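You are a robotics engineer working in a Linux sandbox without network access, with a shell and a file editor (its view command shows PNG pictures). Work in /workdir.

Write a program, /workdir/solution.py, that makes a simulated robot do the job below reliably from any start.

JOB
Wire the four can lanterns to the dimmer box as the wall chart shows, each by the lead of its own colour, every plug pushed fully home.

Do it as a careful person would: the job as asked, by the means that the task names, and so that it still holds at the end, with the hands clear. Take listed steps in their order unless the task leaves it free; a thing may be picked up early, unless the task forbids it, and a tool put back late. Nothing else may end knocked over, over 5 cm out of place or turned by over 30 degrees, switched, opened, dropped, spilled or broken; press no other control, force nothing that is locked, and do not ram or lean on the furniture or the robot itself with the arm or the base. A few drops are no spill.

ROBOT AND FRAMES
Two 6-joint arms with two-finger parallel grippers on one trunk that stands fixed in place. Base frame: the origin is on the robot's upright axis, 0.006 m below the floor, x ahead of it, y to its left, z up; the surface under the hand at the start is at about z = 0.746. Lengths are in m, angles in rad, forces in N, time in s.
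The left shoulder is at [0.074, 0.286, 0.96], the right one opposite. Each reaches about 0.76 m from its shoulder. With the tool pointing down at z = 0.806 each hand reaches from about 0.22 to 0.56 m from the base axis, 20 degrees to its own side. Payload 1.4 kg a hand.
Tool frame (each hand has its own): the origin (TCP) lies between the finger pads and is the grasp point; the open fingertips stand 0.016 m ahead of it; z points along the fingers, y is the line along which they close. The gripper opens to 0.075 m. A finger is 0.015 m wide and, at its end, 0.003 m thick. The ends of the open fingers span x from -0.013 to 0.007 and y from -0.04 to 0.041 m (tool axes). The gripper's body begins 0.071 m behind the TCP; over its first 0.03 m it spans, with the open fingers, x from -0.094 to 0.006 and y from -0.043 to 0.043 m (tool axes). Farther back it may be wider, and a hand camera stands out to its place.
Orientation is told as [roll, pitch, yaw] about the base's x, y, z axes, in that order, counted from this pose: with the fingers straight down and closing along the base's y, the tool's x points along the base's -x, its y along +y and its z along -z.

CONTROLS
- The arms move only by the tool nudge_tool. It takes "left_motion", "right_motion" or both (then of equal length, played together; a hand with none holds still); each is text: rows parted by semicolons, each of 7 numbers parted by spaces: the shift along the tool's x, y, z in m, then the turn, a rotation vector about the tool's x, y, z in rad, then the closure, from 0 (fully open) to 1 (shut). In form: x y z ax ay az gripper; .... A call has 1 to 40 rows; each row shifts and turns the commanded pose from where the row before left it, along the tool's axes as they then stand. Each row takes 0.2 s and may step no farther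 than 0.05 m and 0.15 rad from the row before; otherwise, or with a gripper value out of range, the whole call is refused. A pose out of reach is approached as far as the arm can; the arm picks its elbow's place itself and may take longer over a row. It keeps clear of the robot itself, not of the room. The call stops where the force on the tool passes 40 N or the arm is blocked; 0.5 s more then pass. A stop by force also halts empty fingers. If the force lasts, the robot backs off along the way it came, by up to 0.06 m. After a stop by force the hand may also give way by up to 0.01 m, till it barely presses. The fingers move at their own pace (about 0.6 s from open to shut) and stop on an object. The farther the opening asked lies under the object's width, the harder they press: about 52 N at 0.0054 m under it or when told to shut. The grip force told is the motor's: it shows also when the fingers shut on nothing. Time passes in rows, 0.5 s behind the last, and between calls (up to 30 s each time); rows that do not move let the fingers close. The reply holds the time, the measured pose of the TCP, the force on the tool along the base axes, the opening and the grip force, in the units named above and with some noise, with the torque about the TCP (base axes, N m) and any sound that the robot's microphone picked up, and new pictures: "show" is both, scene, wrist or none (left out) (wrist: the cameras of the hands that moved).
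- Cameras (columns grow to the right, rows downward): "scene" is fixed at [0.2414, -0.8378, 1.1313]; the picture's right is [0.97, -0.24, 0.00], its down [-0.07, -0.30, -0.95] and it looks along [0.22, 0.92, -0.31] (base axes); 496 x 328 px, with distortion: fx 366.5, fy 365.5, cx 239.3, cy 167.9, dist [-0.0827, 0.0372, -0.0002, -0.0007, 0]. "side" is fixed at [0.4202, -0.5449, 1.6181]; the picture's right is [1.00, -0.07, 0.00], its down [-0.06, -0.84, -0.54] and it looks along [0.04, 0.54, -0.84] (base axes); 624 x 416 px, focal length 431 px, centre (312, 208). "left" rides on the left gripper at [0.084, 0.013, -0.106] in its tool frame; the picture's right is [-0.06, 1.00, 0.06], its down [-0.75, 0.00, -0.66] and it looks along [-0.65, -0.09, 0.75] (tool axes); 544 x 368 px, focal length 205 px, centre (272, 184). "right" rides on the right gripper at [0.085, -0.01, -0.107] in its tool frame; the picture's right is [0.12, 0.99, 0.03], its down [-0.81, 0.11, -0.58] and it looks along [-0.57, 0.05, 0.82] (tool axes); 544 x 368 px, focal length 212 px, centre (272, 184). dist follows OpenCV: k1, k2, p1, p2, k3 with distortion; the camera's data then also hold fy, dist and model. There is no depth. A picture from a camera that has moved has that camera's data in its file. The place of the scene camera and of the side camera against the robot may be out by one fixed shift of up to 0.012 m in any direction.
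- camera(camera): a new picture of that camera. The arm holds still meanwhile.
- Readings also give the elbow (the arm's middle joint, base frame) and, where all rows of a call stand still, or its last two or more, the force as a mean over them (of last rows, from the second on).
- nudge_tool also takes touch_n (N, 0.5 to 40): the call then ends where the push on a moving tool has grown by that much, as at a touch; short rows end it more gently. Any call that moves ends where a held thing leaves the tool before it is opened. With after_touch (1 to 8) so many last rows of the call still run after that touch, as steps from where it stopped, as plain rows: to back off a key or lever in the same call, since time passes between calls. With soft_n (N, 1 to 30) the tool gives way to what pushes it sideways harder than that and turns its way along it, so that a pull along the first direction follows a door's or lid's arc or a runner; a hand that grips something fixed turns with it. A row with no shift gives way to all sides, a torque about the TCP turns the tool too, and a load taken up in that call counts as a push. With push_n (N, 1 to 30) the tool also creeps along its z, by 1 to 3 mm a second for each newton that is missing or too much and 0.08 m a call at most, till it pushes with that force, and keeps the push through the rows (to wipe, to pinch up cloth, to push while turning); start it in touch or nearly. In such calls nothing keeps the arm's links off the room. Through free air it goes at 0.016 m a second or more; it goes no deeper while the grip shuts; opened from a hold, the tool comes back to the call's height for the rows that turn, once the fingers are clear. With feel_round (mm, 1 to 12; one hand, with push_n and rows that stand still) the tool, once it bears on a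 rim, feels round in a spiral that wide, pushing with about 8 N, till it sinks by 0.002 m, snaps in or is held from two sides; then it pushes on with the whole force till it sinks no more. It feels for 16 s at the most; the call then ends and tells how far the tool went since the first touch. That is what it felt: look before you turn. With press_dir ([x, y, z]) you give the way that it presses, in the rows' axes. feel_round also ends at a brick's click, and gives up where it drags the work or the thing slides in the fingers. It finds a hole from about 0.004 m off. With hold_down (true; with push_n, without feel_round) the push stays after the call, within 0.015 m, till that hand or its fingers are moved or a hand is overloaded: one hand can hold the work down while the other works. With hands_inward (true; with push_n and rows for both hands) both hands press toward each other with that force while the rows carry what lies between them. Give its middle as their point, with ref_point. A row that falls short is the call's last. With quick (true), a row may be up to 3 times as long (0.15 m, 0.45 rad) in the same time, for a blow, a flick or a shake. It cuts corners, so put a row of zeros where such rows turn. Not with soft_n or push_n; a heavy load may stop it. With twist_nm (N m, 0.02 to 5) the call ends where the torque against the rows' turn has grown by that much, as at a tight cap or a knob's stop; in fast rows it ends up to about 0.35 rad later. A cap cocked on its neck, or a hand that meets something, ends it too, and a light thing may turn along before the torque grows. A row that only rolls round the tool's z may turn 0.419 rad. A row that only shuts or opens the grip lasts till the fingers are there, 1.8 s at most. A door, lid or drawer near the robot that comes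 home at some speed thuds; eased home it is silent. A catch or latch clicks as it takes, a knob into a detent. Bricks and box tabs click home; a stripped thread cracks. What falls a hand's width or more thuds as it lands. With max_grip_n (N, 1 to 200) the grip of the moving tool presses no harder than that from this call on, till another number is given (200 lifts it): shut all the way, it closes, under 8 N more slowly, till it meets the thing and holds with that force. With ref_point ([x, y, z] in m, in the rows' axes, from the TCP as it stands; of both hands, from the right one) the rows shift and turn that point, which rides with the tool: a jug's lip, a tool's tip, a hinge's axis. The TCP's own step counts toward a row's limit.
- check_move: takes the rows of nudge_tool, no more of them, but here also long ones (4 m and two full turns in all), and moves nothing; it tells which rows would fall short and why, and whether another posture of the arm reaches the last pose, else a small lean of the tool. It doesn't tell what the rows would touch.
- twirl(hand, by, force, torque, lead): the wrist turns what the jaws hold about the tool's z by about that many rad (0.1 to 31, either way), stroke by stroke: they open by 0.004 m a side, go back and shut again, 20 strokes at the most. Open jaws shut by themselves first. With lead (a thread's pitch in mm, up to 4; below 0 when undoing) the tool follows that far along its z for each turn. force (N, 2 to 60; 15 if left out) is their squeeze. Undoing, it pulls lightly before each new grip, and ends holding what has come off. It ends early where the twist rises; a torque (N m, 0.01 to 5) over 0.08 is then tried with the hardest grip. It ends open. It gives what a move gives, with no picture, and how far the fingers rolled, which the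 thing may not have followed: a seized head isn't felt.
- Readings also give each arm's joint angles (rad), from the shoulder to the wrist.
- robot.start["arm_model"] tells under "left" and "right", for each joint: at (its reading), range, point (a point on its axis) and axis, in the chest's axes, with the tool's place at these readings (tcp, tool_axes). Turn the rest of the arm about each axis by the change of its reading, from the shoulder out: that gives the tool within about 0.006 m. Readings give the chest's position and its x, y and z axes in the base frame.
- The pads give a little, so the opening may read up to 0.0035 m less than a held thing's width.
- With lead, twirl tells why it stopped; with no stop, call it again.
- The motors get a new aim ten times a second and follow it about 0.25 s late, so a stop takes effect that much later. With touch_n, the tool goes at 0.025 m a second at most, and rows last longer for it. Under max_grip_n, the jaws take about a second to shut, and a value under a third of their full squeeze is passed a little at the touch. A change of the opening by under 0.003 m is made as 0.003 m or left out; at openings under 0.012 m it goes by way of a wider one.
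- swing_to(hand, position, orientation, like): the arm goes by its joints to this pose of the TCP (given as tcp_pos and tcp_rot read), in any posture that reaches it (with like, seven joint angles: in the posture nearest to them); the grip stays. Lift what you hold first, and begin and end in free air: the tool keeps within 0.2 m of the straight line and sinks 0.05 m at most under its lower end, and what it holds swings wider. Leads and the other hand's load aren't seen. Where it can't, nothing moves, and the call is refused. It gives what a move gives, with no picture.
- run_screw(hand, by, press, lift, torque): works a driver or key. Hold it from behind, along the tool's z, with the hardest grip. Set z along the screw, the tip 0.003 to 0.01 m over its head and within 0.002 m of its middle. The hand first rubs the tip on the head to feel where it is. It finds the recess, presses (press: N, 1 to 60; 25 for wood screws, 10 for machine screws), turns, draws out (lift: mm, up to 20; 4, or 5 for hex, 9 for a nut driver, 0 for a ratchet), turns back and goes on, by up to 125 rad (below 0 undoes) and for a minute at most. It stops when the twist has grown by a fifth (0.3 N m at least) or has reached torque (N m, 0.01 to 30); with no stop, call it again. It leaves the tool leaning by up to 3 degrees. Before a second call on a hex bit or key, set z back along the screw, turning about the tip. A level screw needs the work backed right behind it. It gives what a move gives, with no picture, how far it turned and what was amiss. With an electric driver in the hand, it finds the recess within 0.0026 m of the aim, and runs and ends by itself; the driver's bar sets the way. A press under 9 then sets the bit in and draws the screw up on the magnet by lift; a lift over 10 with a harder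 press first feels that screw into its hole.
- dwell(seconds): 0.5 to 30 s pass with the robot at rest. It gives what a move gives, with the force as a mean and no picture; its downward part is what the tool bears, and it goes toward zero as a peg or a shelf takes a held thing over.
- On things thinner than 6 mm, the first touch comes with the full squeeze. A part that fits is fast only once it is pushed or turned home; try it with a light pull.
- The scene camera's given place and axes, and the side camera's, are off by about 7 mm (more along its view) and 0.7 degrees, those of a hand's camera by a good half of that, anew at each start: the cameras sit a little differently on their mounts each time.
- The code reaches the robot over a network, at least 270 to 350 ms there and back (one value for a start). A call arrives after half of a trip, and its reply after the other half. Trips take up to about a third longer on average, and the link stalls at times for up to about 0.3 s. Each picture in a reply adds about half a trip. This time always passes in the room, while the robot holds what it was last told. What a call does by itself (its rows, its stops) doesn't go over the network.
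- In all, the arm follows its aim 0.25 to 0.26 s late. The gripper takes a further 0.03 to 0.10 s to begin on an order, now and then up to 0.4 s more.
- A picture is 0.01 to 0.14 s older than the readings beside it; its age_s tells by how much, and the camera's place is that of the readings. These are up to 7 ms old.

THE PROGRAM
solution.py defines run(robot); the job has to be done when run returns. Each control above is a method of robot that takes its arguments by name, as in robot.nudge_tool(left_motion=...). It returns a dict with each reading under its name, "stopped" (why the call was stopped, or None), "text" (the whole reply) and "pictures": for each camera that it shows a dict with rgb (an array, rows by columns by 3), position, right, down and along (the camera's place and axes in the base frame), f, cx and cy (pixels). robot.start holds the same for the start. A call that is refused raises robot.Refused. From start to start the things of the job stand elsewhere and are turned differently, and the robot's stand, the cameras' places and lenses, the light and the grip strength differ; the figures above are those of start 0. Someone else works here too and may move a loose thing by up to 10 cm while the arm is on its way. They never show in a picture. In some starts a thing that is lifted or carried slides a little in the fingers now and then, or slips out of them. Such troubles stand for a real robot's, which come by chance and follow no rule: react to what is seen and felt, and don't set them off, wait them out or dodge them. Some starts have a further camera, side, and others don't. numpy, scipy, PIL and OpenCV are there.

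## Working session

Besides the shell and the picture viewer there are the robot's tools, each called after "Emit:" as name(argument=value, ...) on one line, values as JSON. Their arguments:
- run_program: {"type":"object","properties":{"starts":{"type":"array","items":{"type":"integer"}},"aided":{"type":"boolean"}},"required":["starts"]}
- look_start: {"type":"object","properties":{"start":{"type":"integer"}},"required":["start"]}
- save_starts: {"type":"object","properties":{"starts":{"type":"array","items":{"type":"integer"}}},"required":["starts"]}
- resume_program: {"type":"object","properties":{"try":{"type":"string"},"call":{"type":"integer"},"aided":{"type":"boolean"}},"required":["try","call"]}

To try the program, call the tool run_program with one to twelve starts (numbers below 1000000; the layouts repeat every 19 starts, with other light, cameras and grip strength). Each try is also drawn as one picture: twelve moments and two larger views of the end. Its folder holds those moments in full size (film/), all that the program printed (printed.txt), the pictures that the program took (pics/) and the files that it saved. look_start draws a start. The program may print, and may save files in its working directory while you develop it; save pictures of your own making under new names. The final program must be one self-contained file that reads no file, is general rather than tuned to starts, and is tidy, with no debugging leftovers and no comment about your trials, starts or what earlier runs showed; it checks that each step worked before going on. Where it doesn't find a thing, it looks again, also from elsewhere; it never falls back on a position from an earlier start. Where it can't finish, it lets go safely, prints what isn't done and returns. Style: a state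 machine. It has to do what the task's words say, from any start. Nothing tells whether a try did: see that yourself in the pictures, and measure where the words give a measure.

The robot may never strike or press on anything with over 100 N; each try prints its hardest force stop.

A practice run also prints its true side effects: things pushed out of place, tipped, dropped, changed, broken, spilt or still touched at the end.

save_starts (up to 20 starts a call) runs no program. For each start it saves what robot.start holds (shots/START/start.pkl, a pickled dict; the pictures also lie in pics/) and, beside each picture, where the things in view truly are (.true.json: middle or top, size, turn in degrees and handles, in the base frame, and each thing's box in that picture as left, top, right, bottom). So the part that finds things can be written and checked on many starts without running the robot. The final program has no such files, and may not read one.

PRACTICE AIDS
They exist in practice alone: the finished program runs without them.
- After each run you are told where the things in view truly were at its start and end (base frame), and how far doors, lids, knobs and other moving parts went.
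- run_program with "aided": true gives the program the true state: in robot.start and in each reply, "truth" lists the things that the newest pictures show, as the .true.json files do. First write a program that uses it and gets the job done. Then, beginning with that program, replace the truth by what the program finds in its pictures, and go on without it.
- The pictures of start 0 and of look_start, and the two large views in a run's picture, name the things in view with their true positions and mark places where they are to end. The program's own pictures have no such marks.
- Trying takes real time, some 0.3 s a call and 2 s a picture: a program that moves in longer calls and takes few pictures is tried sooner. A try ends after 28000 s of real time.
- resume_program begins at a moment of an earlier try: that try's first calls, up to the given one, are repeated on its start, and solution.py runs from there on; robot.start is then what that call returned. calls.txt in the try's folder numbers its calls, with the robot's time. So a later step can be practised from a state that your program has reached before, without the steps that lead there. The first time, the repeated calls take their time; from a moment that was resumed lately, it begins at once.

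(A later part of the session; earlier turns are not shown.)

```bash
cd /workdir && cat src/p0_head.py src/p1_geometry.py src/p3_things.py
```

```text
"""Wires the four can lanterns to the dimmer box as the wall chart shows.

The hand cameras survey the table, which also calibrates the arms, and read the chart. A state machine
then takes one plug after the other by its sides, lines it up with its socket by sight and works it in
with a twisting push until it snaps home. A lantern is set aside only where the hand needs the room.

Poses are 4 x 4 matrices in the base frame. Lengths are in m, angles in rad, forces in N.
"""
import copy
import itertools
from collections import Counter, namedtuple
from dataclasses import dataclass, replace
from enum import Enum, auto

import cv2
import numpy as np
from scipy import ndimage, sparse
from scipy.spatial.transform import Rotation

COLOURS = ("red", "yellow", "green", "blue")
HANDS = ("left", "right")
X, Y, Z = np.eye(3)


class Setback(Exception):
    """A step did not work. The state machine frees the hands, looks again and plans anew."""
# ---------------------------------------------------------------- poses and kinematics

SIDE = {"left": 1, "right": -1}
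JOINT_LOW = np.array([-2.583, -1.536, 0.035, -1.536, 0.035, -2.059])
JOINT_HIGH = np.array([3.019, 2.059, 3.054, 1.536, 3.107, 2.059])
FLANGE = np.array([[0, 0, 1, 0.1663], [0, 1, 0, 0], [-1, 0, 0, -0.044], [0, 0, 0, 1]])
FINGERS_DOWN = np.diag([-1.0, 1, -1, 1])


def length(vectors):
    return np.linalg.norm(vectors, axis=-1)


def unit(vectors):
    return vectors / (length(vectors)[..., None] + 1e-12)


def wrap(angle):
    return (angle + np.pi) % (2 * np.pi) - np.pi


def shift(by):
    pose = np.tile(np.eye(4), np.shape(by)[:-1] + (1, 1))
    pose[..., :3, 3] = by
    return pose


def turn(axis, angle):
    i, j = {"x": (1, 2), "y": (2, 0), "z": (0, 1)}[axis]
    pose = np.tile(np.eye(4), np.shape(angle) + (1, 1))
    pose[..., i, i] = pose[..., j, j] = np.cos(angle)
    pose[..., j, i] = np.sin(angle)
    pose[..., i, j] = -pose[..., j, i]
    return pose


def spin(vector, about=(0, 0, 0)):
    """A turn by a rotation vector round a point."""
    pose = np.eye(4)
    pose[:3, :3] = Rotation.from_rotvec(vector).as_matrix()
    return shift(about) @ pose @ shift(np.negative(about))


def rotation_of(pose):
    return Rotation.from_matrix(pose[..., :3, :3]).as_rotvec()


def place_of(pose):
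    return pose[..., :3, 3]


def heading_of(pose):
    return np.arctan2(pose[..., 1, 0], pose[..., 0, 0])


def level(place, heading):
    return shift(place) @ turn("z", heading)


def apply(pose, points):
    """Points given in a pose's axes, told in the axes that the pose is given in."""
    turned = np.asarray(points) @ np.swapaxes(pose[..., :3, :3], -1, -2)
    return turned + (place_of(pose)[..., None, :] if np.ndim(points) > 1 else place_of(pose))


def tool_pose(place, heading, lean, roll=0.0):
    """The tool with its fingers leaning forward from straight down, rolled about its heading."""
    return level(place, heading) @ turn("x", roll) @ turn("y", -lean) @ FINGERS_DOWN


def chain(hand, q):
    """The tool's pose, and a point on each joint's axis with the direction of that axis."""
    s = -SIDE[hand]
    joints = (((0.06, -0.3 * s, 0.96), "z", s, 0), ((0.02, 0, 0), "y", 1, 0),
              ((0, 0, 0.264), "y", 1, np.pi / 2), ((0.245, 0, 0.06), "y", 1, 0),
              ((0.074, 0, 0), "z", -s, np.pi / 2), ((0, 0, 0), "x", s, 0))
    pose, points, axes = np.eye(4), [], []
    for i, (link, axis, sign, zero) in enumerate(joints):
        pose = pose @ shift(link) @ turn(axis, sign * (q[..., i] - zero))
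        points.append(place_of(pose))
        axes.append(sign * pose[..., :3, "xyz".index(axis)])
    return pose @ FLANGE, np.stack(points, -2), np.stack(axes, -2)


def forward(hand, q):
    return chain(hand, q)[0]


def inverse(hand, pose):
    """The joint angles for a tool pose; NaN where it is too far."""
    s = -SIDE[hand]
    wrist = pose @ np.linalg.inv(FLANGE)
    x, y, z = np.moveaxis(place_of(wrist) - (0.06, -0.3 * s, 0.96), -1, 0)
    swing = np.arctan2(y, x)
    m = turn("z", -swing) @ wrist
    yaw = np.arcsin(np.clip(m[..., 1, 0], -1, 1))
    pitch = np.arctan2(-m[..., 2, 0], m[..., 0, 0])
    roll = np.arctan2(-m[..., 1, 2], m[..., 1, 1])
    out, up = np.hypot(x, y) - 0.02 - 0.074 * np.cos(pitch), z + 0.074 * np.sin(pitch)
    upper, fore = 0.264, np.hypot(0.245, 0.06)
    cosine = (out ** 2 + up ** 2 - upper ** 2 - fore ** 2) / (2 * upper * fore)
    bend = np.arccos(np.where(abs(cosine) < 1, cosine, np.nan))
    shoulder = np.arctan2(out, up) - np.arctan2(fore * np.sin(bend), upper + fore * cosine)
    elbow = bend + np.arctan2(0.06, 0.245)
    return np.stack([s * swing, shoulder, elbow, pitch - shoulder - elbow + np.pi / 2,
                     np.pi / 2 - s * yaw, s * roll], -1)


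def slack_of(q):
    """How far the joints are from their ends and the elbow from being stretched straight."""
    ends = np.minimum(q - JOINT_LOW, JOINT_HIGH - q).min(-1)
    return np.nan_to_num(np.minimum(ends, q[..., 2] - 0.45), nan=-1.0)


def jacobian(hand, q, point):
    """How a point that rides with the tool shifts and turns with each joint."""
    _, pivots, axes = chain(hand, q)
    return np.concatenate([np.cross(axes, np.asarray(point)[..., None, :] - pivots), axes], -1)


def gripper_hulls(opening):
    """Points on the two fingers, the gripper's body and its motors, in the tool's axes."""
    depth = np.array([0.016, 0.006, -0.005, -0.017, -0.029, -0.04, -0.053, -0.066])
    knots = [-0.066, -0.04, -0.005, 0.016]
    front = np.interp(depth, knots, [-0.088, -0.058, -0.03, -0.011])
    thick = np.interp(depth, knots, [0.027, 0.02, 0.008, 0.003])
    finger = np.array([(x, opening / 2 + y, z) for z, edge, wide in zip(depth, front, thick)
                       for x in np.linspace(edge, 0.005, 2 + int(-edge / 0.022))
                       for y in ((0, wide) if x in (edge, 0.005) else (wide,))])
    body = [(x, y, z) for x in np.linspace(-0.094, 0.006, 5) for y in np.linspace(-0.045, 0.045, 5)
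            for z in (-0.071, -0.1) if abs(y) > 0.04 or abs(x + 0.044) > 0.04]
    motors = [(-0.044 + r * np.cos(a), r * np.sin(a), z) for a in np.arange(8) * np.pi / 4
              for r, z in ((0.032, -0.1), (0.032, -0.125), (0.042, -0.155), (0.042, -0.19))]
    return [finger, finger * (1, -1, 1), np.array(body), np.array(motors)]


def arm_hulls(hand, q, opening, mount):
    """Points on each part of the gripper, on the camera and its stalk, on the wrist's motor and on the forearm."""
    tool, pivots, axes = chain(hand, q)
    frame = np.stack([SIDE[hand] * axes[..., 4, :], axes[..., 3, :], np.cross(axes[..., 3, :], axes[..., 4, :])], -2)
    wrist = pivots[..., 4:5, :] + list(itertools.product((0.05, 0.097), (-0.028, 0.028), (-0.028, 0.028))) @ frame
    camera = apply(mount, list(itertools.product((-0.014, 0.014), (-0.014, 0.014), (-0.032, -0.004))))
    stalk = np.linspace(camera.mean(0), (-0.02, 0, -0.135), 7)
    bone = np.linspace(pivots[..., 2, :], pivots[..., 3, :], 4, axis=-2)
    forearm = np.concatenate([bone + 0.045 * way for way in (X, Y, Z, -X, -Y, -Z)], -2)
    return [apply(tool, hull) for hull in (*gripper_hulls(opening), np.vstack([camera, stalk]))] + [wrist, forearm]
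# ---------------------------------------------------------------- the things on the table

ANYWHERE, NEARBY, UNMOVED = (0.02, 0.2), (0.004, 0.04), (0.0007, 0.007)  # how far a thing may be shifted and turned


@dataclass
class Sighting:
    """Points of a thing, each seen to lie on the line through a pixel across a normal."""
    view: View
    thing: object
    points: np.ndarray
    pixels: np.ndarray
    normals: np.ndarray
    noise: float
    missed: int = 0  # how many more should have been seen

    @classmethod
    def of_points(cls, view, thing, points, pixels, noise, missed=0):
        return cls(view, thing, np.repeat(np.reshape(points, (-1, 3)), 2, 0),
                   np.repeat(np.reshape(pixels, (-1, 2)), 2, 0), np.tile(np.eye(2), (len(points), 1)), noise, 2 * missed)

    def errors(self):
        seen = self.view.project(apply(self.thing.frame, self.points))
        return np.nan_to_num(((self.pixels - seen) * self.normals).sum(1))


def agreement(sightings, thing):
    """How many of the thing's points were seen where its model has them, and how many were looked for."""
    own = [s for s in sightings if s.thing is thing]
    return sum((abs(s.errors()) < 1.8).sum() for s in own), sum(len(s.points) + s.missed for s in own)


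def block_edges(half):
    """Points along the edges of a block, and for each the normals of the two faces that meet there."""
    points, normals = [], []
    for k, i, j in itertools.product(range(3), (-1, 1), (-1, 1)):
        along, first, second = np.roll(np.eye(3), -k, 0) * [[1], [i], [j]]
        for part in (-0.7, -0.25, 0.25, 0.7):
            points.append((along * part + first + second) * half)
            normals.append((first, second))
    return np.array(points), np.array(normals)


class Thing:
    """A rigid thing. Its x is the way that a plug is pushed in, its z is up; sizes are those at scale 1."""

    SOLIDS = ()  # upright prisms: half depth, half width, radius added all round, bottom, top
    REST = 0.0  # the height of its origin over the table
    GIVE = (0.0007, 0.008)  # how far its height and its tilt may differ from lying flat
    WIDTHS = (0, 0)  # between what openings the fingers stop on it
    SQUEEZE = 200  # how hard they may press it

    def __init__(self, colour, pose, scale):
        self.colour, self.pose, self.scale = colour, pose, scale
        self.known, self.leeway = None, ANYWHERE  # its pose as earlier pictures had it, and how sure that is
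        self.rest, self.up = self.REST * scale, Z

    def __str__(self):
        return f"{self.colour} {type(self).__name__.lower()}"

    @property
    def place(self):
        return place_of(self.pose)

    @property
    def heading(self):
        return heading_of(self.pose)

    @property
    def frame(self):
        return self.pose @ np.diag([self.scale] * 3 + [1])

    @property
    def whereabouts(self):
        return self.colour, *np.round(self.place[:2] / 0.04)

    def footprint(self, margin=0.0):
        """Points all round its foot, in its own axes."""
        depth, width = np.multiply(self.SOLIDS[0][:2], self.scale) + margin
        corners = [(depth * i, width * j, 0) for i, j in ((1, 1), (1, -1), (-1, -1), (-1, 1), (1, 1))]
        return np.vstack([np.linspace(a, b, 6, endpoint=False) for a, b in itertools.pairwise(corners)])

    def expect(self, leeway):
        self.known, self.leeway = self.pose, leeway

    def socket(self, number):
        return self.pose @ shift(self.marks(number)[0].middle * self.scale)

    def hulls(self):
        round_about = np.exp(1j * (np.arange(16) + 0.5) * np.pi / 8)
        return [apply(self.frame, [(np.sign(a.real) * dx + r * a.real, np.sign(a.imag) * dy + r * a.imag, z)
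                                   for a in round_about for z in (bottom, top)])
                for dx, dy, r, bottom, top in self.SOLIDS]

    def distance(self, points):
        local = apply(np.linalg.inv(self.frame), points)
        x, y, z = abs(local[..., 0]), abs(local[..., 1]), local[..., 2]
        least = np.inf
        for dx, dy, r, _, top in self.SOLIDS:
            least = np.minimum(least, corner_distance(corner_distance(x - dx, y - dy) - r, z - top))
        return least * self.scale

    def doubt(self, table):
        """The shift and turn to where it would be expected without pictures, and how sure each of them is."""
        known = self.pose if self.known is None else self.known
        (slide, swing), (sink, tilt) = self.leeway, self.GIVE
        return ([*(place_of(known) - self.place)[:2], table + self.rest - self.place[2],
                 *np.cross(self.pose[:3, 2], self.up)[:2], wrap(heading_of(known) - self.heading)],
                [slide, slide, sink, tilt, tilt, swing])

    def mark_sightings(self, view, marks, reach, hidden):
        points, pixels, missed = [], [], 0
        covered = widen(hidden, 4)
        for mark in marks:
            pixel, likeness = view.find_mark(mark, self.frame, reach, hidden)
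            middle, normal = apply(self.frame, mark.middle), self.pose[:3, :3] @ np.cross(mark.across, mark.up)
            if likeness > 0.72:
                points.append(mark.middle)
                pixels.append(pixel)
            elif unit(view.eye - middle) @ normal > max(0.45, 1.6 * length(view.eye - middle)):
                missed += view.inside(view.project(middle), 20) and sample(covered, view.project(middle[None]))[0] == 0
        return [Sighting.of_points(view, self, points, pixels, 0.3, missed)]

    def edge_sightings(self, view, points, outward, reach, hidden, dark=False):
        world = apply(self.frame, points)
        start, normals = view.project(world), view.edge_normals(world, outward @ self.pose[:3, :3].T)
        sought = view.inside(start) & (sample(hidden, start) < 0.5)
        if not sought.any():
            return []
        span = np.clip(reach * view.focal / view.depth(world).mean(), 3, 30)
        found, pixels = (view.find_dark_edges(start, normals, span) if dark
                         else view.find_colour_edges(self.colour, start, normals, span))
        sought &= ~found | (sample(hidden, pixels + 2 * normals) < 0.5) & view.inside(pixels)
        found &= sought
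        missed = 0 if dark else (sought & ~found).sum()
        return [Sighting(view, self, points[found], pixels[found], normals[found], 0.6, missed)]

    def outline(self, view, half, rounding, middle=0):
        """Points on the outline of a block with rounded edges, and the way outward at each."""
        points, normals = block_edges(half - rounding)
        facing = np.einsum("ijk,ik->ij", normals, apply(np.linalg.inv(self.frame), view.eye) - middle - points)
        outward, seen = unit(np.einsum("ij,ijk->ik", abs(facing[:, ::-1]), normals)), facing.prod(1) < 0
        return (middle + points + outward * rounding)[seen], outward[seen]


def corner_distance(a, b):
    """The signed distance from a corner, given those from its two faces."""
    return np.where((a > 0) & (b > 0), np.sqrt(a * a + b * b), np.maximum(a, b))


class Can(Thing):
    """A lantern as long as it is not known which way it faces."""

    RADIUS, HEIGHT, PAINT = 0.0306, 0.167, (0.0632, 0.1637)
    SOLIDS = ((0.041, 0.041, 0, 0, 0.061), (0, 0, 0.0315, 0.061, HEIGHT))

    def sightings(self, view, reach, hidden):
        x, y, _ = apply(np.linalg.inv(self.frame), view.eye)
        edge = np.arccos(min(0.99, self.RADIUS / np.hypot(x, y)))
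        low, high = self.PAINT
        spots = [(side * edge, z, 0) for side in (-1, 1) for z in np.linspace(low + 0.01, high - 0.01, 7)]
        spots += [(a * edge, z, up) for z, up in ((low, -1), (high, 1)) for a in np.linspace(-0.6, 0.6, 5)]
        angle, height, up = np.array(spots).T[..., None]
        radial = np.cos(angle + np.arctan2(y, x)) * X + np.sin(angle + np.arctan2(y, x)) * Y
        return self.edge_sightings(view, radial * self.RADIUS + height * Z, np.where(up, up * Z, radial), reach, hidden)


class Lantern(Can):
    BASE, WEIGHT = np.array([0.041, 0.041, 0.029]), 10.5
    WIDTHS, SQUEEZE = (0.05, 0.068), 30
    RING = Mark(np.array([-0.041, 0, 0.0385]), -Y, Z, 0.016,
                lambda u, v: 0.5 + 0.5 * (disc(0.0118, u, v) - disc(0.0063, u, v) - disc(0.003, u, v)))

    def marks(self, _):
        return [self.RING]

    def sightings(self, view, reach, hidden):
        points, outward = self.outline(view, self.BASE, 0.002, 0.032 * Z)
        upper, covered = points[:, 2] > 0.015, hidden | widen(view.coloured | view.cover(self.hulls()[1:]), 2)
        return (super().sightings(view, reach, hidden)
                + self.edge_sightings(view, points[upper], outward[upper], reach, covered, dark=True)
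                + self.mark_sightings(view, [self.RING], reach, hidden | widen(view.coloured, 1)))


class Box(Thing):
    HEIGHT, PITCH = 0.077, 0.03655
    SOLIDS = ((0.048, 0.082, 0, 0, HEIGHT),)
    GIVE = (0.0015, 0.02)

    def marks(self, number):
        """An outlet's hole, the digit over it and the digit on the top."""
        y = (2.5 - number) * self.PITCH
        return [Mark(np.array([-0.048, y, 0.0383]), -Y, Z, 0.008, lambda u, v: 1 - disc(0.003, u, v)),
                Mark(np.array([-0.048, y, 0.0614]), -Y, Z, 0.012,
                     lambda u, v: digit_print(number, u / 0.0196, v / 0.0196)),
                Mark(np.array([-0.0289, y, self.HEIGHT]), -Y, X, 0.0155,
                     lambda u, v: digit_print(number, u / 0.0238, v / 0.0238))]

    def sightings(self, view, reach, hidden):
        marks = [mark for number in STROKES for mark in self.marks(number)]
        return self.mark_sightings(view, marks, reach, hidden | widen(view.coloured, 1))


class Plug(Thing):
    HALF, ROUNDING = np.array([0.0128, 0.0059, 0.0059]), 0.0012
    TIP, TAIL, PIN = 0.0228, 0.0228, 0.009
    SOLIDS = ((TAIL, 0.006, 0, -0.006, 0.006),)
    REST = 0.006
    GIVE = (0.0008, 0.05)
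    WIDTHS = (0.008, 0.0175)
    ON_EDGE = 0.014  # from this width on it is held by two edges

    @property
    def end(self):
        """Where its lead ends."""
        return apply(self.frame, -self.TAIL * X)

    def sightings(self, view, reach, hidden):
        return self.edge_sightings(view, *self.outline(view, self.HALF, self.ROUNDING), reach, hidden)


class Piece(Thing):
    """A short piece of a lead. Its origin is as high as a plug's, so that the same grips fit."""

    SOLIDS = ((0.01, 0.002, 0, -0.006, 0),)
    REST = Plug.REST
    WIDTHS, SQUEEZE = (0.0006, 0.0048), 15

    def __init__(self, colour, pose, scale, end):
        super().__init__(colour, pose, scale)
        self.end = end
```

```bash
cd /workdir && cat src/p4_scene.py
```

```text
# ---------------------------------------------------------------- the scene, as the pictures tell it


class Plan:
    """A grid over the table top, seen from above."""

    LOW, HIGH = np.array([0.1, -0.62]), np.array([0.78, 0.62])

    def __init__(self, cell):
        self.cell = cell
        self.spots = np.moveaxis(np.mgrid[self.LOW[0]:self.HIGH[0]:cell, self.LOW[1]:self.HIGH[1]:cell, 0:1], 0, -1)[:, :, 0]

    def read(self, grid, points):
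        return sample(grid, ((points[..., :2] - self.LOW) / self.cell)[..., ::-1])

    def cell_of(self, point):
        return length(self.spots - point).argmin()

    def ways_from(self, costs, point):
        """The least cost of getting from a point to each cell, and the cell before it on that way."""
        cells, flat = np.arange(costs.size).reshape(costs.shape)[1:-1, 1:-1].ravel(), costs.ravel()
        steps = np.array([(0, 1), (1, -1), (1, 0), (1, 1)])
        here, there = np.broadcast_arrays(cells[:, None], cells[:, None] + steps @ (costs.shape[1], 1))
        tolls = (flat[here] + flat[there]) / 2 * length(steps) * self.cell
        graph = sparse.csr_matrix((tolls.ravel(), (here.ravel(), there.ravel())), (costs.size, costs.size))
        return sparse.csgraph.dijkstra(graph, directed=False, indices=self.cell_of(point), return_predecessors=True)

    def blend(self, views, images, hiddens, height):
        """The images laid on a level plane, each counting the more the nearer and steeper it looks."""
        spots, total, weights = (self.spots + height * Z).astype(np.float32), 0, 1e-6
        for view, image, hidden in zip(views, images, hiddens):
            pixels = view.project(spots)
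            weight = sample(~hidden, pixels) * (0.1 * max(view.eye[2] - height, 0) / length(spots - view.eye) ** 3) ** 1.5
            total, weights = total + sample(image, pixels) * weight[..., None], weights + weight[..., None]
        return total / weights


Socket = namedtuple("Socket", "colour on_box")
SOCKETS = [Socket(colour, on_box) for colour in COLOURS for on_box in (False, True)]
LEAD_LENGTH, LEAD_STEP = 0.415, 0.004


class Scene:
    """Where everything is, and how each arm's readings differ from the truth."""

    def __init__(self, table):
        self.table, self.scale, self.chart = table, 1.0, {}
        self.seated = {}  # the sockets that hold their plugs, and how each plug is rolled
        self.shallow = {}  # those whose plugs are not home, and by how much
        self.offsets = {hand: np.zeros(6) for hand in HANDS}
        self.skews = {hand: np.zeros(3) for hand in HANDS}
        self.mounts, self.lanterns, self.box, self.plugs = {}, {}, None, []
        self.leads = {}  # points along each lead, from one plug to the other

    @property
    def standing(self):
        return [*self.lanterns.values(), *([self.box] if self.box else [])]

    @property
    def pending(self):
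        return [socket for socket in SOCKETS if socket not in self.seated]

    def sockets_for(self, thing):
        return [socket for socket in self.pending if socket.colour == thing.colour]

    def holder(self, socket):
        return self.box if socket.on_box else self.lanterns[socket.colour]

    def socket_pose(self, socket):
        return self.holder(socket).socket(self.chart[socket.colour])

    def plug_in(self, socket):
        """The plug as it sits in this socket when it is home."""
        pose = self.socket_pose(socket) @ shift((Plug.PIN - Plug.TIP) * self.scale * X)
        plug = Plug(socket.colour, pose @ turn("x", wrap(4 * self.seated.get(socket, 0)) / 4), self.scale)
        plug.known, plug.leeway = pose, NEARBY
        plug.rest, plug.up = plug.place[2] - self.table, plug.pose[:3, 2]
        return plug

    def obstacles(self, *without):
        """Everything on the table, but for these things and the plugs in these sockets."""
        seated = [self.plug_in(one) for one in self.seated if one not in without and self.holder(one) not in without]
        return [thing for thing in self.standing + self.plugs + seated if thing not in without]

    def with_lantern(self, colour, pose):
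        """The scene as it would be with a lantern elsewhere, or without it."""
        other = copy.copy(self)
        other.lanterns = {key: one for key, one in self.lanterns.items() if key != colour}
        if pose is not None:
            other.lanterns[colour] = Lantern(colour, pose, self.scale)
        return other

    def span(self, colour):
        """How far a lead must reach from socket to socket, passing in front of what stands between them."""
        ends = np.array([apply(self.socket_pose(Socket(colour, end)), -0.05 * X)[:2] for end in (False, True)])
        right, left = ends[np.argsort(ends[:, 1])]
        feet = np.vstack([apply(one.pose, one.footprint(0.004))[:, :2] for one in self.standing])
        front = np.interp(feet[:, 1], (right[1], left[1]), (right[0], left[0]), -1, -1)
        hull = cv2.convexHull(np.float32([*ends, *feet[feet[:, 0] < front]]))
        return cv2.arcLength(hull, True) - length(left - right)

    def plugs_of(self, colour):
        return [one for one in self.obstacles() if isinstance(one, Plug) and one.colour == colour]

    def lead_from(self, thing):
        """The points of a thing's lead, beginning at its own end."""
        lead = self.leads[thing.colour]
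        return min(lead, lead[::-1], key=lambda points: length(points[0] - thing.end))

    def other_leads(self, colour):
        return np.vstack([9 * X] + [lead for other, lead in self.leads.items() if other != colour])

    def loose_ends(self):
        """The loose plugs, and the last piece that is seen of each lead whose second plug was not found."""
        return self.plugs + [Piece(colour, shift(lead[-1]), self.scale, lead[-1])
                             for colour, lead in self.leads.items() if len(self.plugs_of(colour)) < 2]

    def pieces(self, end):
        """Pieces of a lead, ever farther from one of its ends and pointing to it, and how far along each is."""
        lead = self.lead_from(end)
        for i in range(5, len(lead) - 25, 3):
            place, (x, y, _) = np.maximum(lead[i], (-1, -1, self.table + Piece.REST)), lead[i - 2] - lead[i + 2]
            yield Piece(end.colour, level(place, np.arctan2(y, x)), self.scale, lead[0]), i * LEAD_STEP

    def drape(self, plug, pose):
        """How a lead would about lie if this plug of it were brought to a pose."""
        lead = self.lead_from(plug)
        start, ways = apply(pose, -Plug.TAIL * X), np.array([-pose[:3, 0], unit(lead[-8:][0] - lead[-1])])
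        t = np.linspace(0, 1, int(LEAD_LENGTH / LEAD_STEP))[:, None]
        for first, second in np.arange(0.05, 0.35, 0.02)[:, None, None] * ways:
            curve = start + (lead[-1] - start) * t * t * (3 - 2 * t) + 3 * t * (1 - t) * ((1 - t) * first + t * second)
            if length(np.diff(curve, axis=0)).sum() > LEAD_LENGTH * self.scale:
                break
        return curve

    def set_camera(self, view):
        view.mount = spin(self.skews[view.hand], 0.014 * Z) @ self.mounts[view.hand]
        view.tool, view.pivots, view.axes = chain(view.hand, view.joints + self.offsets[view.hand] + view.play)
        view.pose = view.tool @ view.mount
        return view

    def hidden(self, view, thing=None):
        """The pixels in which the thing, or else the table, is covered by the hand or by what stands."""
        nearer = self.standing
        if isinstance(thing, Plug):
            sight = np.linspace(view.eye, thing.place, 60)[:-3]
            nearer = [other for other in nearer if other.distance(sight).min() < 0.01]
        elif thing:
            far = length(thing.place - view.eye)
            nearer = [other for other in nearer if other is not thing and length(other.place - view.eye) < far]
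        return view.robot_mask() | widen(view.cover(hull for other in nearer for hull in other.hulls()), 1)

    def adjust(self, sightings, calibrate=False, play=0.004, rounds=4):
        """Fits the things, and if asked the arms, the table and the scale too, to the sightings."""
        views, things = [list(dict.fromkeys(part)) for part in zip(*[(s.view, s.thing) for s in sightings])]
        blocks, size = {}, 0
        for key, count in [(key, 6) for key in views + things] + [(hand, 9) for hand in HANDS] + [("room", 2)]:
            blocks[key], size = slice(size, size + count), size + count
        free = size if calibrate else size - 20
        for _ in range(rounds):
            rows, errors = [], []

            def expect(key, error, noise):
                rows.append(np.zeros((len(error), size)))
                rows[-1][:, blocks[key]] = np.diag(1 / np.broadcast_to(noise, len(error)))
                errors.append(np.divide(error, noise))

            for s in sightings:
                world, error = apply(s.thing.frame, s.points), s.errors()
                depth, across = s.view.depth(world)[:, None], s.normals @ s.view.pose[:3, :2].T
                aside = (across * (world - s.view.eye)).sum(1, keepdims=True)
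                pull = s.view.focal / depth * (across - aside / depth * s.view.pose[:3, 2])
                joints = -np.einsum("ijk,ik->ij", np.cross(s.view.axes, world[:, None] - s.view.pivots), pull)
                skew = -np.cross(world - apply(s.view.tool, 0.014 * Z), pull) @ s.view.tool[:3, :3]
                row = np.zeros((len(error), size))
                row[:, blocks[s.thing]] = np.hstack([pull, np.cross(world - s.thing.place, pull)])
                row[:, blocks[s.view]] = joints
                row[:, blocks[s.view.hand]] = np.hstack([joints, skew])
                row[:, -1] = (pull * (world - s.thing.place)).sum(1)
                weight = 1 / np.hypot(s.noise, error / 2)
                rows.append(row * weight[:, None])
                errors.append(error * weight)
            for thing in things:
                expect(thing, *thing.doubt(self.table))
                rows[-1][2, -2] = -1 / thing.GIVE[0]
            for view in views:
                expect(view, -view.play, play)
            for hand in HANDS:
                expect(hand, -np.r_[self.offsets[hand], self.skews[hand]], np.repeat([0.015, 0.035, 0.006], 3))
            expect("room", [0, 1 - self.scale], [0.01, 0.03])

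            step = np.zeros(size)
            matrix = np.vstack(rows)[:, :free]
            step[:free] = np.linalg.solve(matrix.T @ matrix, matrix.T @ np.concatenate(errors))
            self.table, self.scale = self.table + step[-2], self.scale + step[-1]
            for hand in HANDS:
                self.offsets[hand] += step[blocks[hand]][:6]
                self.skews[hand] += step[blocks[hand]][6:]
            for thing in things:
                move = step[blocks[thing]]
                thing.pose, thing.scale = shift(move[:3]) @ spin(move[3:], thing.place) @ thing.pose, self.scale
            for view in views:
                view.play += step[blocks[view]]
                self.set_camera(view)

    def refine(self, views, things, reaches, **options):
        """Looks for the things' edges and marks ever more narrowly, fits them, and tells what was seen."""
        for reach in reaches:
            sightings = [s for view in views for thing in things
                         for s in thing.sightings(view, reach, self.hidden(view, thing))]
            if not sightings:
                break
            self.adjust(sightings, **options)
        return sightings

    def spot_lantern(self, colour, views):
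        """Puts the lantern where the most views show a can of its colour, and gives these sightings."""
        middle = np.mean(Lantern.PAINT) * Z
        spots = [(view, place - 0.024 * unit((view.eye - place) * (1, 1, 0)), pixel, area) for view in views
                 for place, pixel, area in view.blobs(view.masks[colour], self.table + middle[2], 0.012)
                 if 0.0016 < area < 0.01 and (Plan.LOW < place[:2]).all() and (place[:2] < Plan.HIGH).all()]
        if not spots:
            return []
        groups = [[other for other in spots if length(other[1] - spot[1]) < 0.07] for spot in spots]
        group = max(groups, key=lambda some: sum(spot[3] for spot in some))
        place = np.average([spot[1] for spot in group], 0, [spot[3] ** 3 for spot in group]) - middle
        lantern = self.lanterns[colour] = Can(colour, shift(place), self.scale)
        return [Sighting.of_points(view, lantern, [middle + 0.024 * unit((view.eye - place) * (1, 1, 0))], [pixel], 2.5)
                for view, _, pixel, _ in group]

    def faced(self, lantern, views):
        """The lantern, turned so that its base's edges and its socket's ring agree with the views."""
        headings = np.radians(np.arange(-180, 180, 2.0))
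        frames = level(lantern.place, headings) @ np.diag([self.scale] * 3 + [1])
        points, normals = block_edges(np.array([0.04, 0.04, 0.0285]))
        edges = apply(frames, points + 0.0315 * Z)
        alongs = np.cross(normals[:, 0], normals[:, 1]) @ frames[:, :3, :3].transpose(0, 2, 1)
        circle = np.array([(0, np.cos(a), np.sin(a)) for a in np.arange(12) * np.pi / 6])
        rings = apply(frames, Lantern.RING.middle + np.vstack([circle * r for r in (0.002, 0.009, 0.0165)]))
        ring_score, edge_score, edge_count = 0.02 * np.cos(headings), np.zeros(180), np.full(180, 10.0)
        for view in views:
            clear = ~(self.hidden(view, lantern) | widen(view.coloured, 2) | view.cover(lantern.hulls()[1:]))
            light = np.log(view.grey + 10)
            pixels = view.project(rings)
            hole, ring, face = sample(light, pixels).reshape(-1, 3, 12).transpose(1, 0, 2)
            contrast = np.minimum(np.percentile(ring - face, 30, axis=1), 2 * (ring - hole).mean(1))
            facing = -(unit(view.eye - rings[:, 0]) * frames[:, :3, 0]).sum(1)
            ring_score += (sample(clear, pixels).mean(1) > 0.85) * (facing - 0.25).clip(0) * (contrast - 0.08).clip(-0.08)
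            pixels = view.project(edges)
            across = unit(view.project(edges + alongs * 0.001) - pixels)[..., ::-1] * (1.5, -1.5)
            eyes = apply(np.linalg.inv(frames), view.eye)[:, None] - points - 0.0315 * Z
            seen = (np.einsum("jkl,ijl->ijk", normals, eyes).max(2) > 0) & (sample(clear, pixels) > 0.9) & view.inside(pixels)
            edge_score += (seen * abs(sample(light, pixels + across) - sample(light, pixels - across)).clip(0, 0.3)).sum(1)
            edge_count += seen.sum(1)
        edge_score /= edge_count
        heading = headings[np.argmax(ring_score + edge_score / (edge_score.max() + 1e-6))]
        return Lantern(lantern.colour, level(lantern.place, heading), self.scale)

    def spot_box(self, views):
        """Finds the box by the row of digits on its top."""
        plan = Plan(0.002)
        ink = [1 - view.grey / (ndimage.grey_closing(view.grey, 9) + 1) for view in views]
        hiddens = [view.robot_mask() | widen(view.coloured, 3) for view in views]
        picture = plan.blend(views, [np.dstack([one, one]) for one in ink], hiddens, self.table + Box.HEIGHT * self.scale)
        picture = picture[..., 0].astype(np.float32)
        spots, best = (plan.spots[:81, :81] - plan.spots[40, 40]) / self.scale, 0.5
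        shade = np.prod([digit_print(n, ((2.5 - n) * Box.PITCH - spots[..., 1]) / 0.0238, spots[..., 0] / 0.0238)
                         for n in STROKES], 0)
        strip = (abs(spots[..., 0]) < 0.02) & (abs(spots[..., 1]) < 0.075)
        print_ = ndimage.gaussian_filter(1 - shade, 0.8)
        print_ = unit(((print_ - print_[strip].mean()) * strip).ravel()).reshape(strip.shape)
        for heading in np.radians(np.arange(-180, 180, 3)):
            pixels = (apply(turn("z", -heading), spots * self.scale) / plan.cell + 40)[..., 1::-1]
            turned, flat = sample(print_, pixels), sample(strip, pixels)
            match, mean, power = (cv2.filter2D(image, -1, kernel) for image, kernel in
                                  ((picture, turned), (picture, flat), (picture ** 2, flat)))
            likeness = match / np.sqrt((power - mean ** 2 / flat.sum()).clip(0) + 0.5)
            if likeness.max() > best:
                best, place = likeness.max(), plan.spots.reshape(-1, 3)[likeness.argmax()] + self.table * Z
                self.box = Box("box", level(place, heading) @ shift(0.0289 * self.scale * X), self.scale)

    def spot_plugs(self, views):
        """Finds the plugs that lie on the table."""
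        plan = Plan(0.001)
        images = [np.dstack([view.masks[colour] for colour in COLOURS]) for view in views]
        coloured = [one.hulls()[-1] for one in (*self.lanterns.values(), *map(self.plug_in, self.seated))]
        hiddens = [self.hidden(view) | widen(view.cover(coloured), 4) for view in views]
        maps = plan.blend(views, images, hiddens, self.table + 0.005)
        inner = [(x, y, 0) for x in np.linspace(-0.01, 0.01, 5) for y in (-0.0035, 0, 0.0035)]
        outer = [(x, y, 0) for x in np.linspace(-0.022, 0.014, 7) for y in (-0.011, 0.011)]
        tail = np.outer(np.linspace(-0.018, -0.03, 5), X)
        tries = level(np.array(list(itertools.product(*[np.arange(-3, 4) * 0.0015] * 2, [0])))[:, None],
                      np.radians(np.arange(0, 360, 6))).reshape(-1, 4, 4)
        self.plugs = []
        for colour, grid in zip(COLOURS, np.moveaxis(maps, 2, 0)):
            grid = np.ascontiguousarray(grid, np.float32)
            mass, found = cv2.GaussianBlur(grid, (0, 0), 6), []
            for place in plan.spots[(mass > 0.42) & (mass == ndimage.maximum_filter(mass, 25))]:
                poses = shift(place + (self.table + Plug.REST) * Z) @ tries
                body, beside, behind, ahead = (plan.read(grid, apply(poses, part)).mean(1)
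                                               for part in (inner, outer, tail, -tail))
                scores = body - 0.6 * beside + 0.3 * (behind - ahead)
                found.append((scores.max(), Plug(colour, poses[scores.argmax()], self.scale)))
            found.sort(key=lambda one: -one[0])
            loose = sum(socket.colour == colour for socket in self.pending)
            self.plugs += [plug for score, plug in found[:loose] if score > 0.7]

    def trace_leads(self, views):
        """Follows each lead from plug to plug, or as far as it is seen, along where the views agree on it."""
        plan, heights = Plan(0.003), np.arange(0.002, 0.08, 0.006)
        spots, total, weights = np.float32(plan.spots + np.outer(self.table + heights, Z)[:, None, None]), 6, 2
        for view in views:
            traces, pixels = np.dstack(list(view.traces())), view.project(spots)
            cans = widen(view.cover(one.hulls()[1] for one in self.lanterns.values()), 4)
            gaps = ndimage.distance_transform_edt(~traces | cans[..., None], (1, 1, 9))
            gaps = np.minimum(gaps, np.where(self.hidden(view) | traces.any(2), 3, 5)[..., None])
            weight = sample(~view.robot_mask(), pixels)[..., None] / length(spots - view.eye)[..., None] ** 2
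            total, weights = total + sample(gaps, pixels) * weight, weights + weight
        covered = np.min([one.distance(spots[0]) for one in self.standing], 0) < 0
        self.leads = {}
        for colour, misfit in zip(COLOURS, np.moveaxis(total / weights, 3, 0) + 4 * heights[:, None, None]):
            ends = [plug.end for plug in self.plugs_of(colour)]
            if not ends:
                continue
            costs, before = plan.ways_from(1 + misfit.min(0) ** 2 + 2 * covered, ends[0])
            seen = (misfit.min(0) < 1.3).ravel() * (length(spots[0] - ends[0]).ravel() - 0.06 * costs.clip(0, 99))
            cells = [plan.cell_of(ends[1]) if ends[1:] else seen.argmax()]
            while before[cells[-1]] >= 0:
                cells.append(before[cells[-1]])
            levels = ndimage.median_filter(misfit.argmin(0).ravel()[cells], 9)
            way = ndimage.gaussian_filter1d(spots.reshape(len(heights), -1, 3)[levels, cells][::-1], 2, axis=0)
            along = np.cumsum(length(np.diff(way[:, :2], axis=0, prepend=way[:1, :2])))
            self.leads[colour] = np.transpose([np.interp(np.arange(0, along[-1] + LEAD_STEP, LEAD_STEP), along, part)
                                               for part in way.T])

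    def survey(self, views):
        """Calibrates the arms and finds everything from scratch. Tells whether all that stands was found."""
        for view in views:
            self.set_camera(view)
        for _ in range(2):
            sightings = [self.spot_lantern(colour, views) for colour in COLOURS]
            if not all(sightings):
                return False
            self.adjust(sum(sightings, []), calibrate=True, rounds=8)
        self.refine(views, self.lanterns.values(), (0.012, 0.006), calibrate=True)
        self.spot_box(views)
        if not self.box:
            return False
        self.lanterns = {colour: self.faced(can, views) for colour, can in self.lanterns.items()}
        self.refine(views, self.standing, (0.006,), calibrate=True)
        self.spot_plugs(views)
        self.refine(views, self.standing + self.plugs, (0.006, 0.004), calibrate=True)
        return True

    def update(self, views, loose):
        """Follows what stands on the table in new views, finding it anew if need be. Tells whether it has moved."""
        before = np.array([thing.pose for thing in self.standing])
        lost = self.misplaced(views, loose)
        for view in views if lost else ():
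            view.play[:] = 0
            self.set_camera(view)
        for thing in lost:
            thing.pose = thing.known
            if thing is self.box:
                self.spot_box(views)
            elif self.spot_lantern(thing.colour, views):
                can = self.lanterns[thing.colour]
                self.refine(views, [can], (0.012, 0.006))
                thing.pose, self.lanterns[thing.colour] = self.faced(can, views).pose, thing
        if lost:
            self.misplaced(views, [*loose, *lost])
        moves = np.linalg.inv(before) @ [thing.pose for thing in self.standing]
        return length(place_of(moves)).max() > 0.02 or length(rotation_of(moves)).max() > 0.3

    def misplaced(self, views, loose):
        """Fits new views to what stands, letting the loose things shift; gives what is not where it was."""
        for thing in self.standing:
            thing.expect(NEARBY if thing in loose else UNMOVED)
        sightings = self.refine(views, self.standing, (0.01, 0.004))
        counts = {thing: agreement(sightings, thing) for thing in self.standing}
        return [thing for thing, (seen, sought) in counts.items() if sought >= (10 if thing in loose else 16) and seen < 0.45 * sought]

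    def gaps(self, views):
        """How far the plug in each socket stands out from home; infinite where it is gone."""
        plugs = {socket: self.plug_in(socket) for socket in self.seated}
        sightings = self.refine(views, [*self.standing, *plugs.values()], (0.007, 0.003)) if plugs else []
        gaps = {}
        for socket, plug in plugs.items():
            seen, sought = agreement(sightings, plug)
            gone = sought > 12 and seen < 0.3 * sought
            gaps[socket] = np.inf if gone else -apply(np.linalg.inv(self.plug_in(socket).pose), plug.place)[0]
        return gaps

    def held_plug(self, view, colour, expected):
        """How much higher and more pitched than expected the held plug is; None if it is not there."""
        frame = view.tool @ expected
        eye = apply(np.linalg.inv(frame), view.eye)
        heights = np.arange(-0.03, 0.03, 0.0002)
        rises, pitches = np.mgrid[-0.008:0.008:0.0002, -0.4:0.4:0.01]
        poses = shift(rises[..., None] * Z) @ turn("y", pitches)
        corners = apply(poses, list(itertools.product((-1, 1), [0], (-1, 1))) * Plug.HALF * self.scale) - eye
        outline = eye[2] - eye[0] * corners[..., 2] / corners[..., 0]
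        score = -0.4 * np.log1p((pitches / 0.05) ** 2) - 0.2 * np.log1p((rises / 0.002) ** 2)
        can = view.cover(self.lanterns[colour].hulls()[1:])
        for side, edge, half, share in ((1, outline.max(-1), 0.003, 50), (-1, outline.min(-1), 0.005, 75)):
            columns = np.linspace(-half, half, 11) + side * Plug.HALF[0] * eye[1] / abs(eye[0])
            pixels = view.project(apply(frame, heights[:, None, None] * Z + columns[:, None] * Y))
            light = np.log(sample(view.image, pixels) + 12)
            tinge = np.tanh(sample(view.tinge(colour), pixels).clip(0) / 0.15)
            sharp = length(np.roll(light, 2, 0) - np.roll(light, -2, 0))
            ending = np.roll(tinge, 9 * side, 0) - np.roll(tinge, -9 * side, 0)
            evidence = sharp / (ndimage.maximum_filter(sharp, (13, 1)) + 0.06) * (0.8 + 1.2 * ending)
            evidence[sample(can, pixels) > 0] = 1.3
            score += np.interp(edge, heights, np.percentile(evidence, share, axis=1))
        best = np.unravel_index(score.argmax(), score.shape)
        back = apply(frame @ poses[best], list(itertools.product([-0.012], (-0.003, 0, 0.003), (-0.003, 0, 0.003))))
        return (rises[best], pitches[best]) if sample(view.tinge(colour), view.project(back)).mean() > 0.15 else None

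    def socket_seen(self, view, socket, before):
        """The shift of a socket's mouth from where its holder's model has it; the one before if it is covered."""
        holder, pose = self.holder(socket), self.socket_pose(socket)
        mark = holder.marks(self.chart[socket.colour])[0]
        pixel, likeness = view.find_mark(mark, holder.frame, 0.003, self.hidden(view, holder) | widen(view.coloured, 1))
        if likeness < 0.72:
            return before
        ray = view.rays(pixel)
        return view.eye + ray * ((place_of(pose) - view.eye) @ pose[:3, 0]) / (ray @ pose[:3, 0]) - place_of(pose)
```

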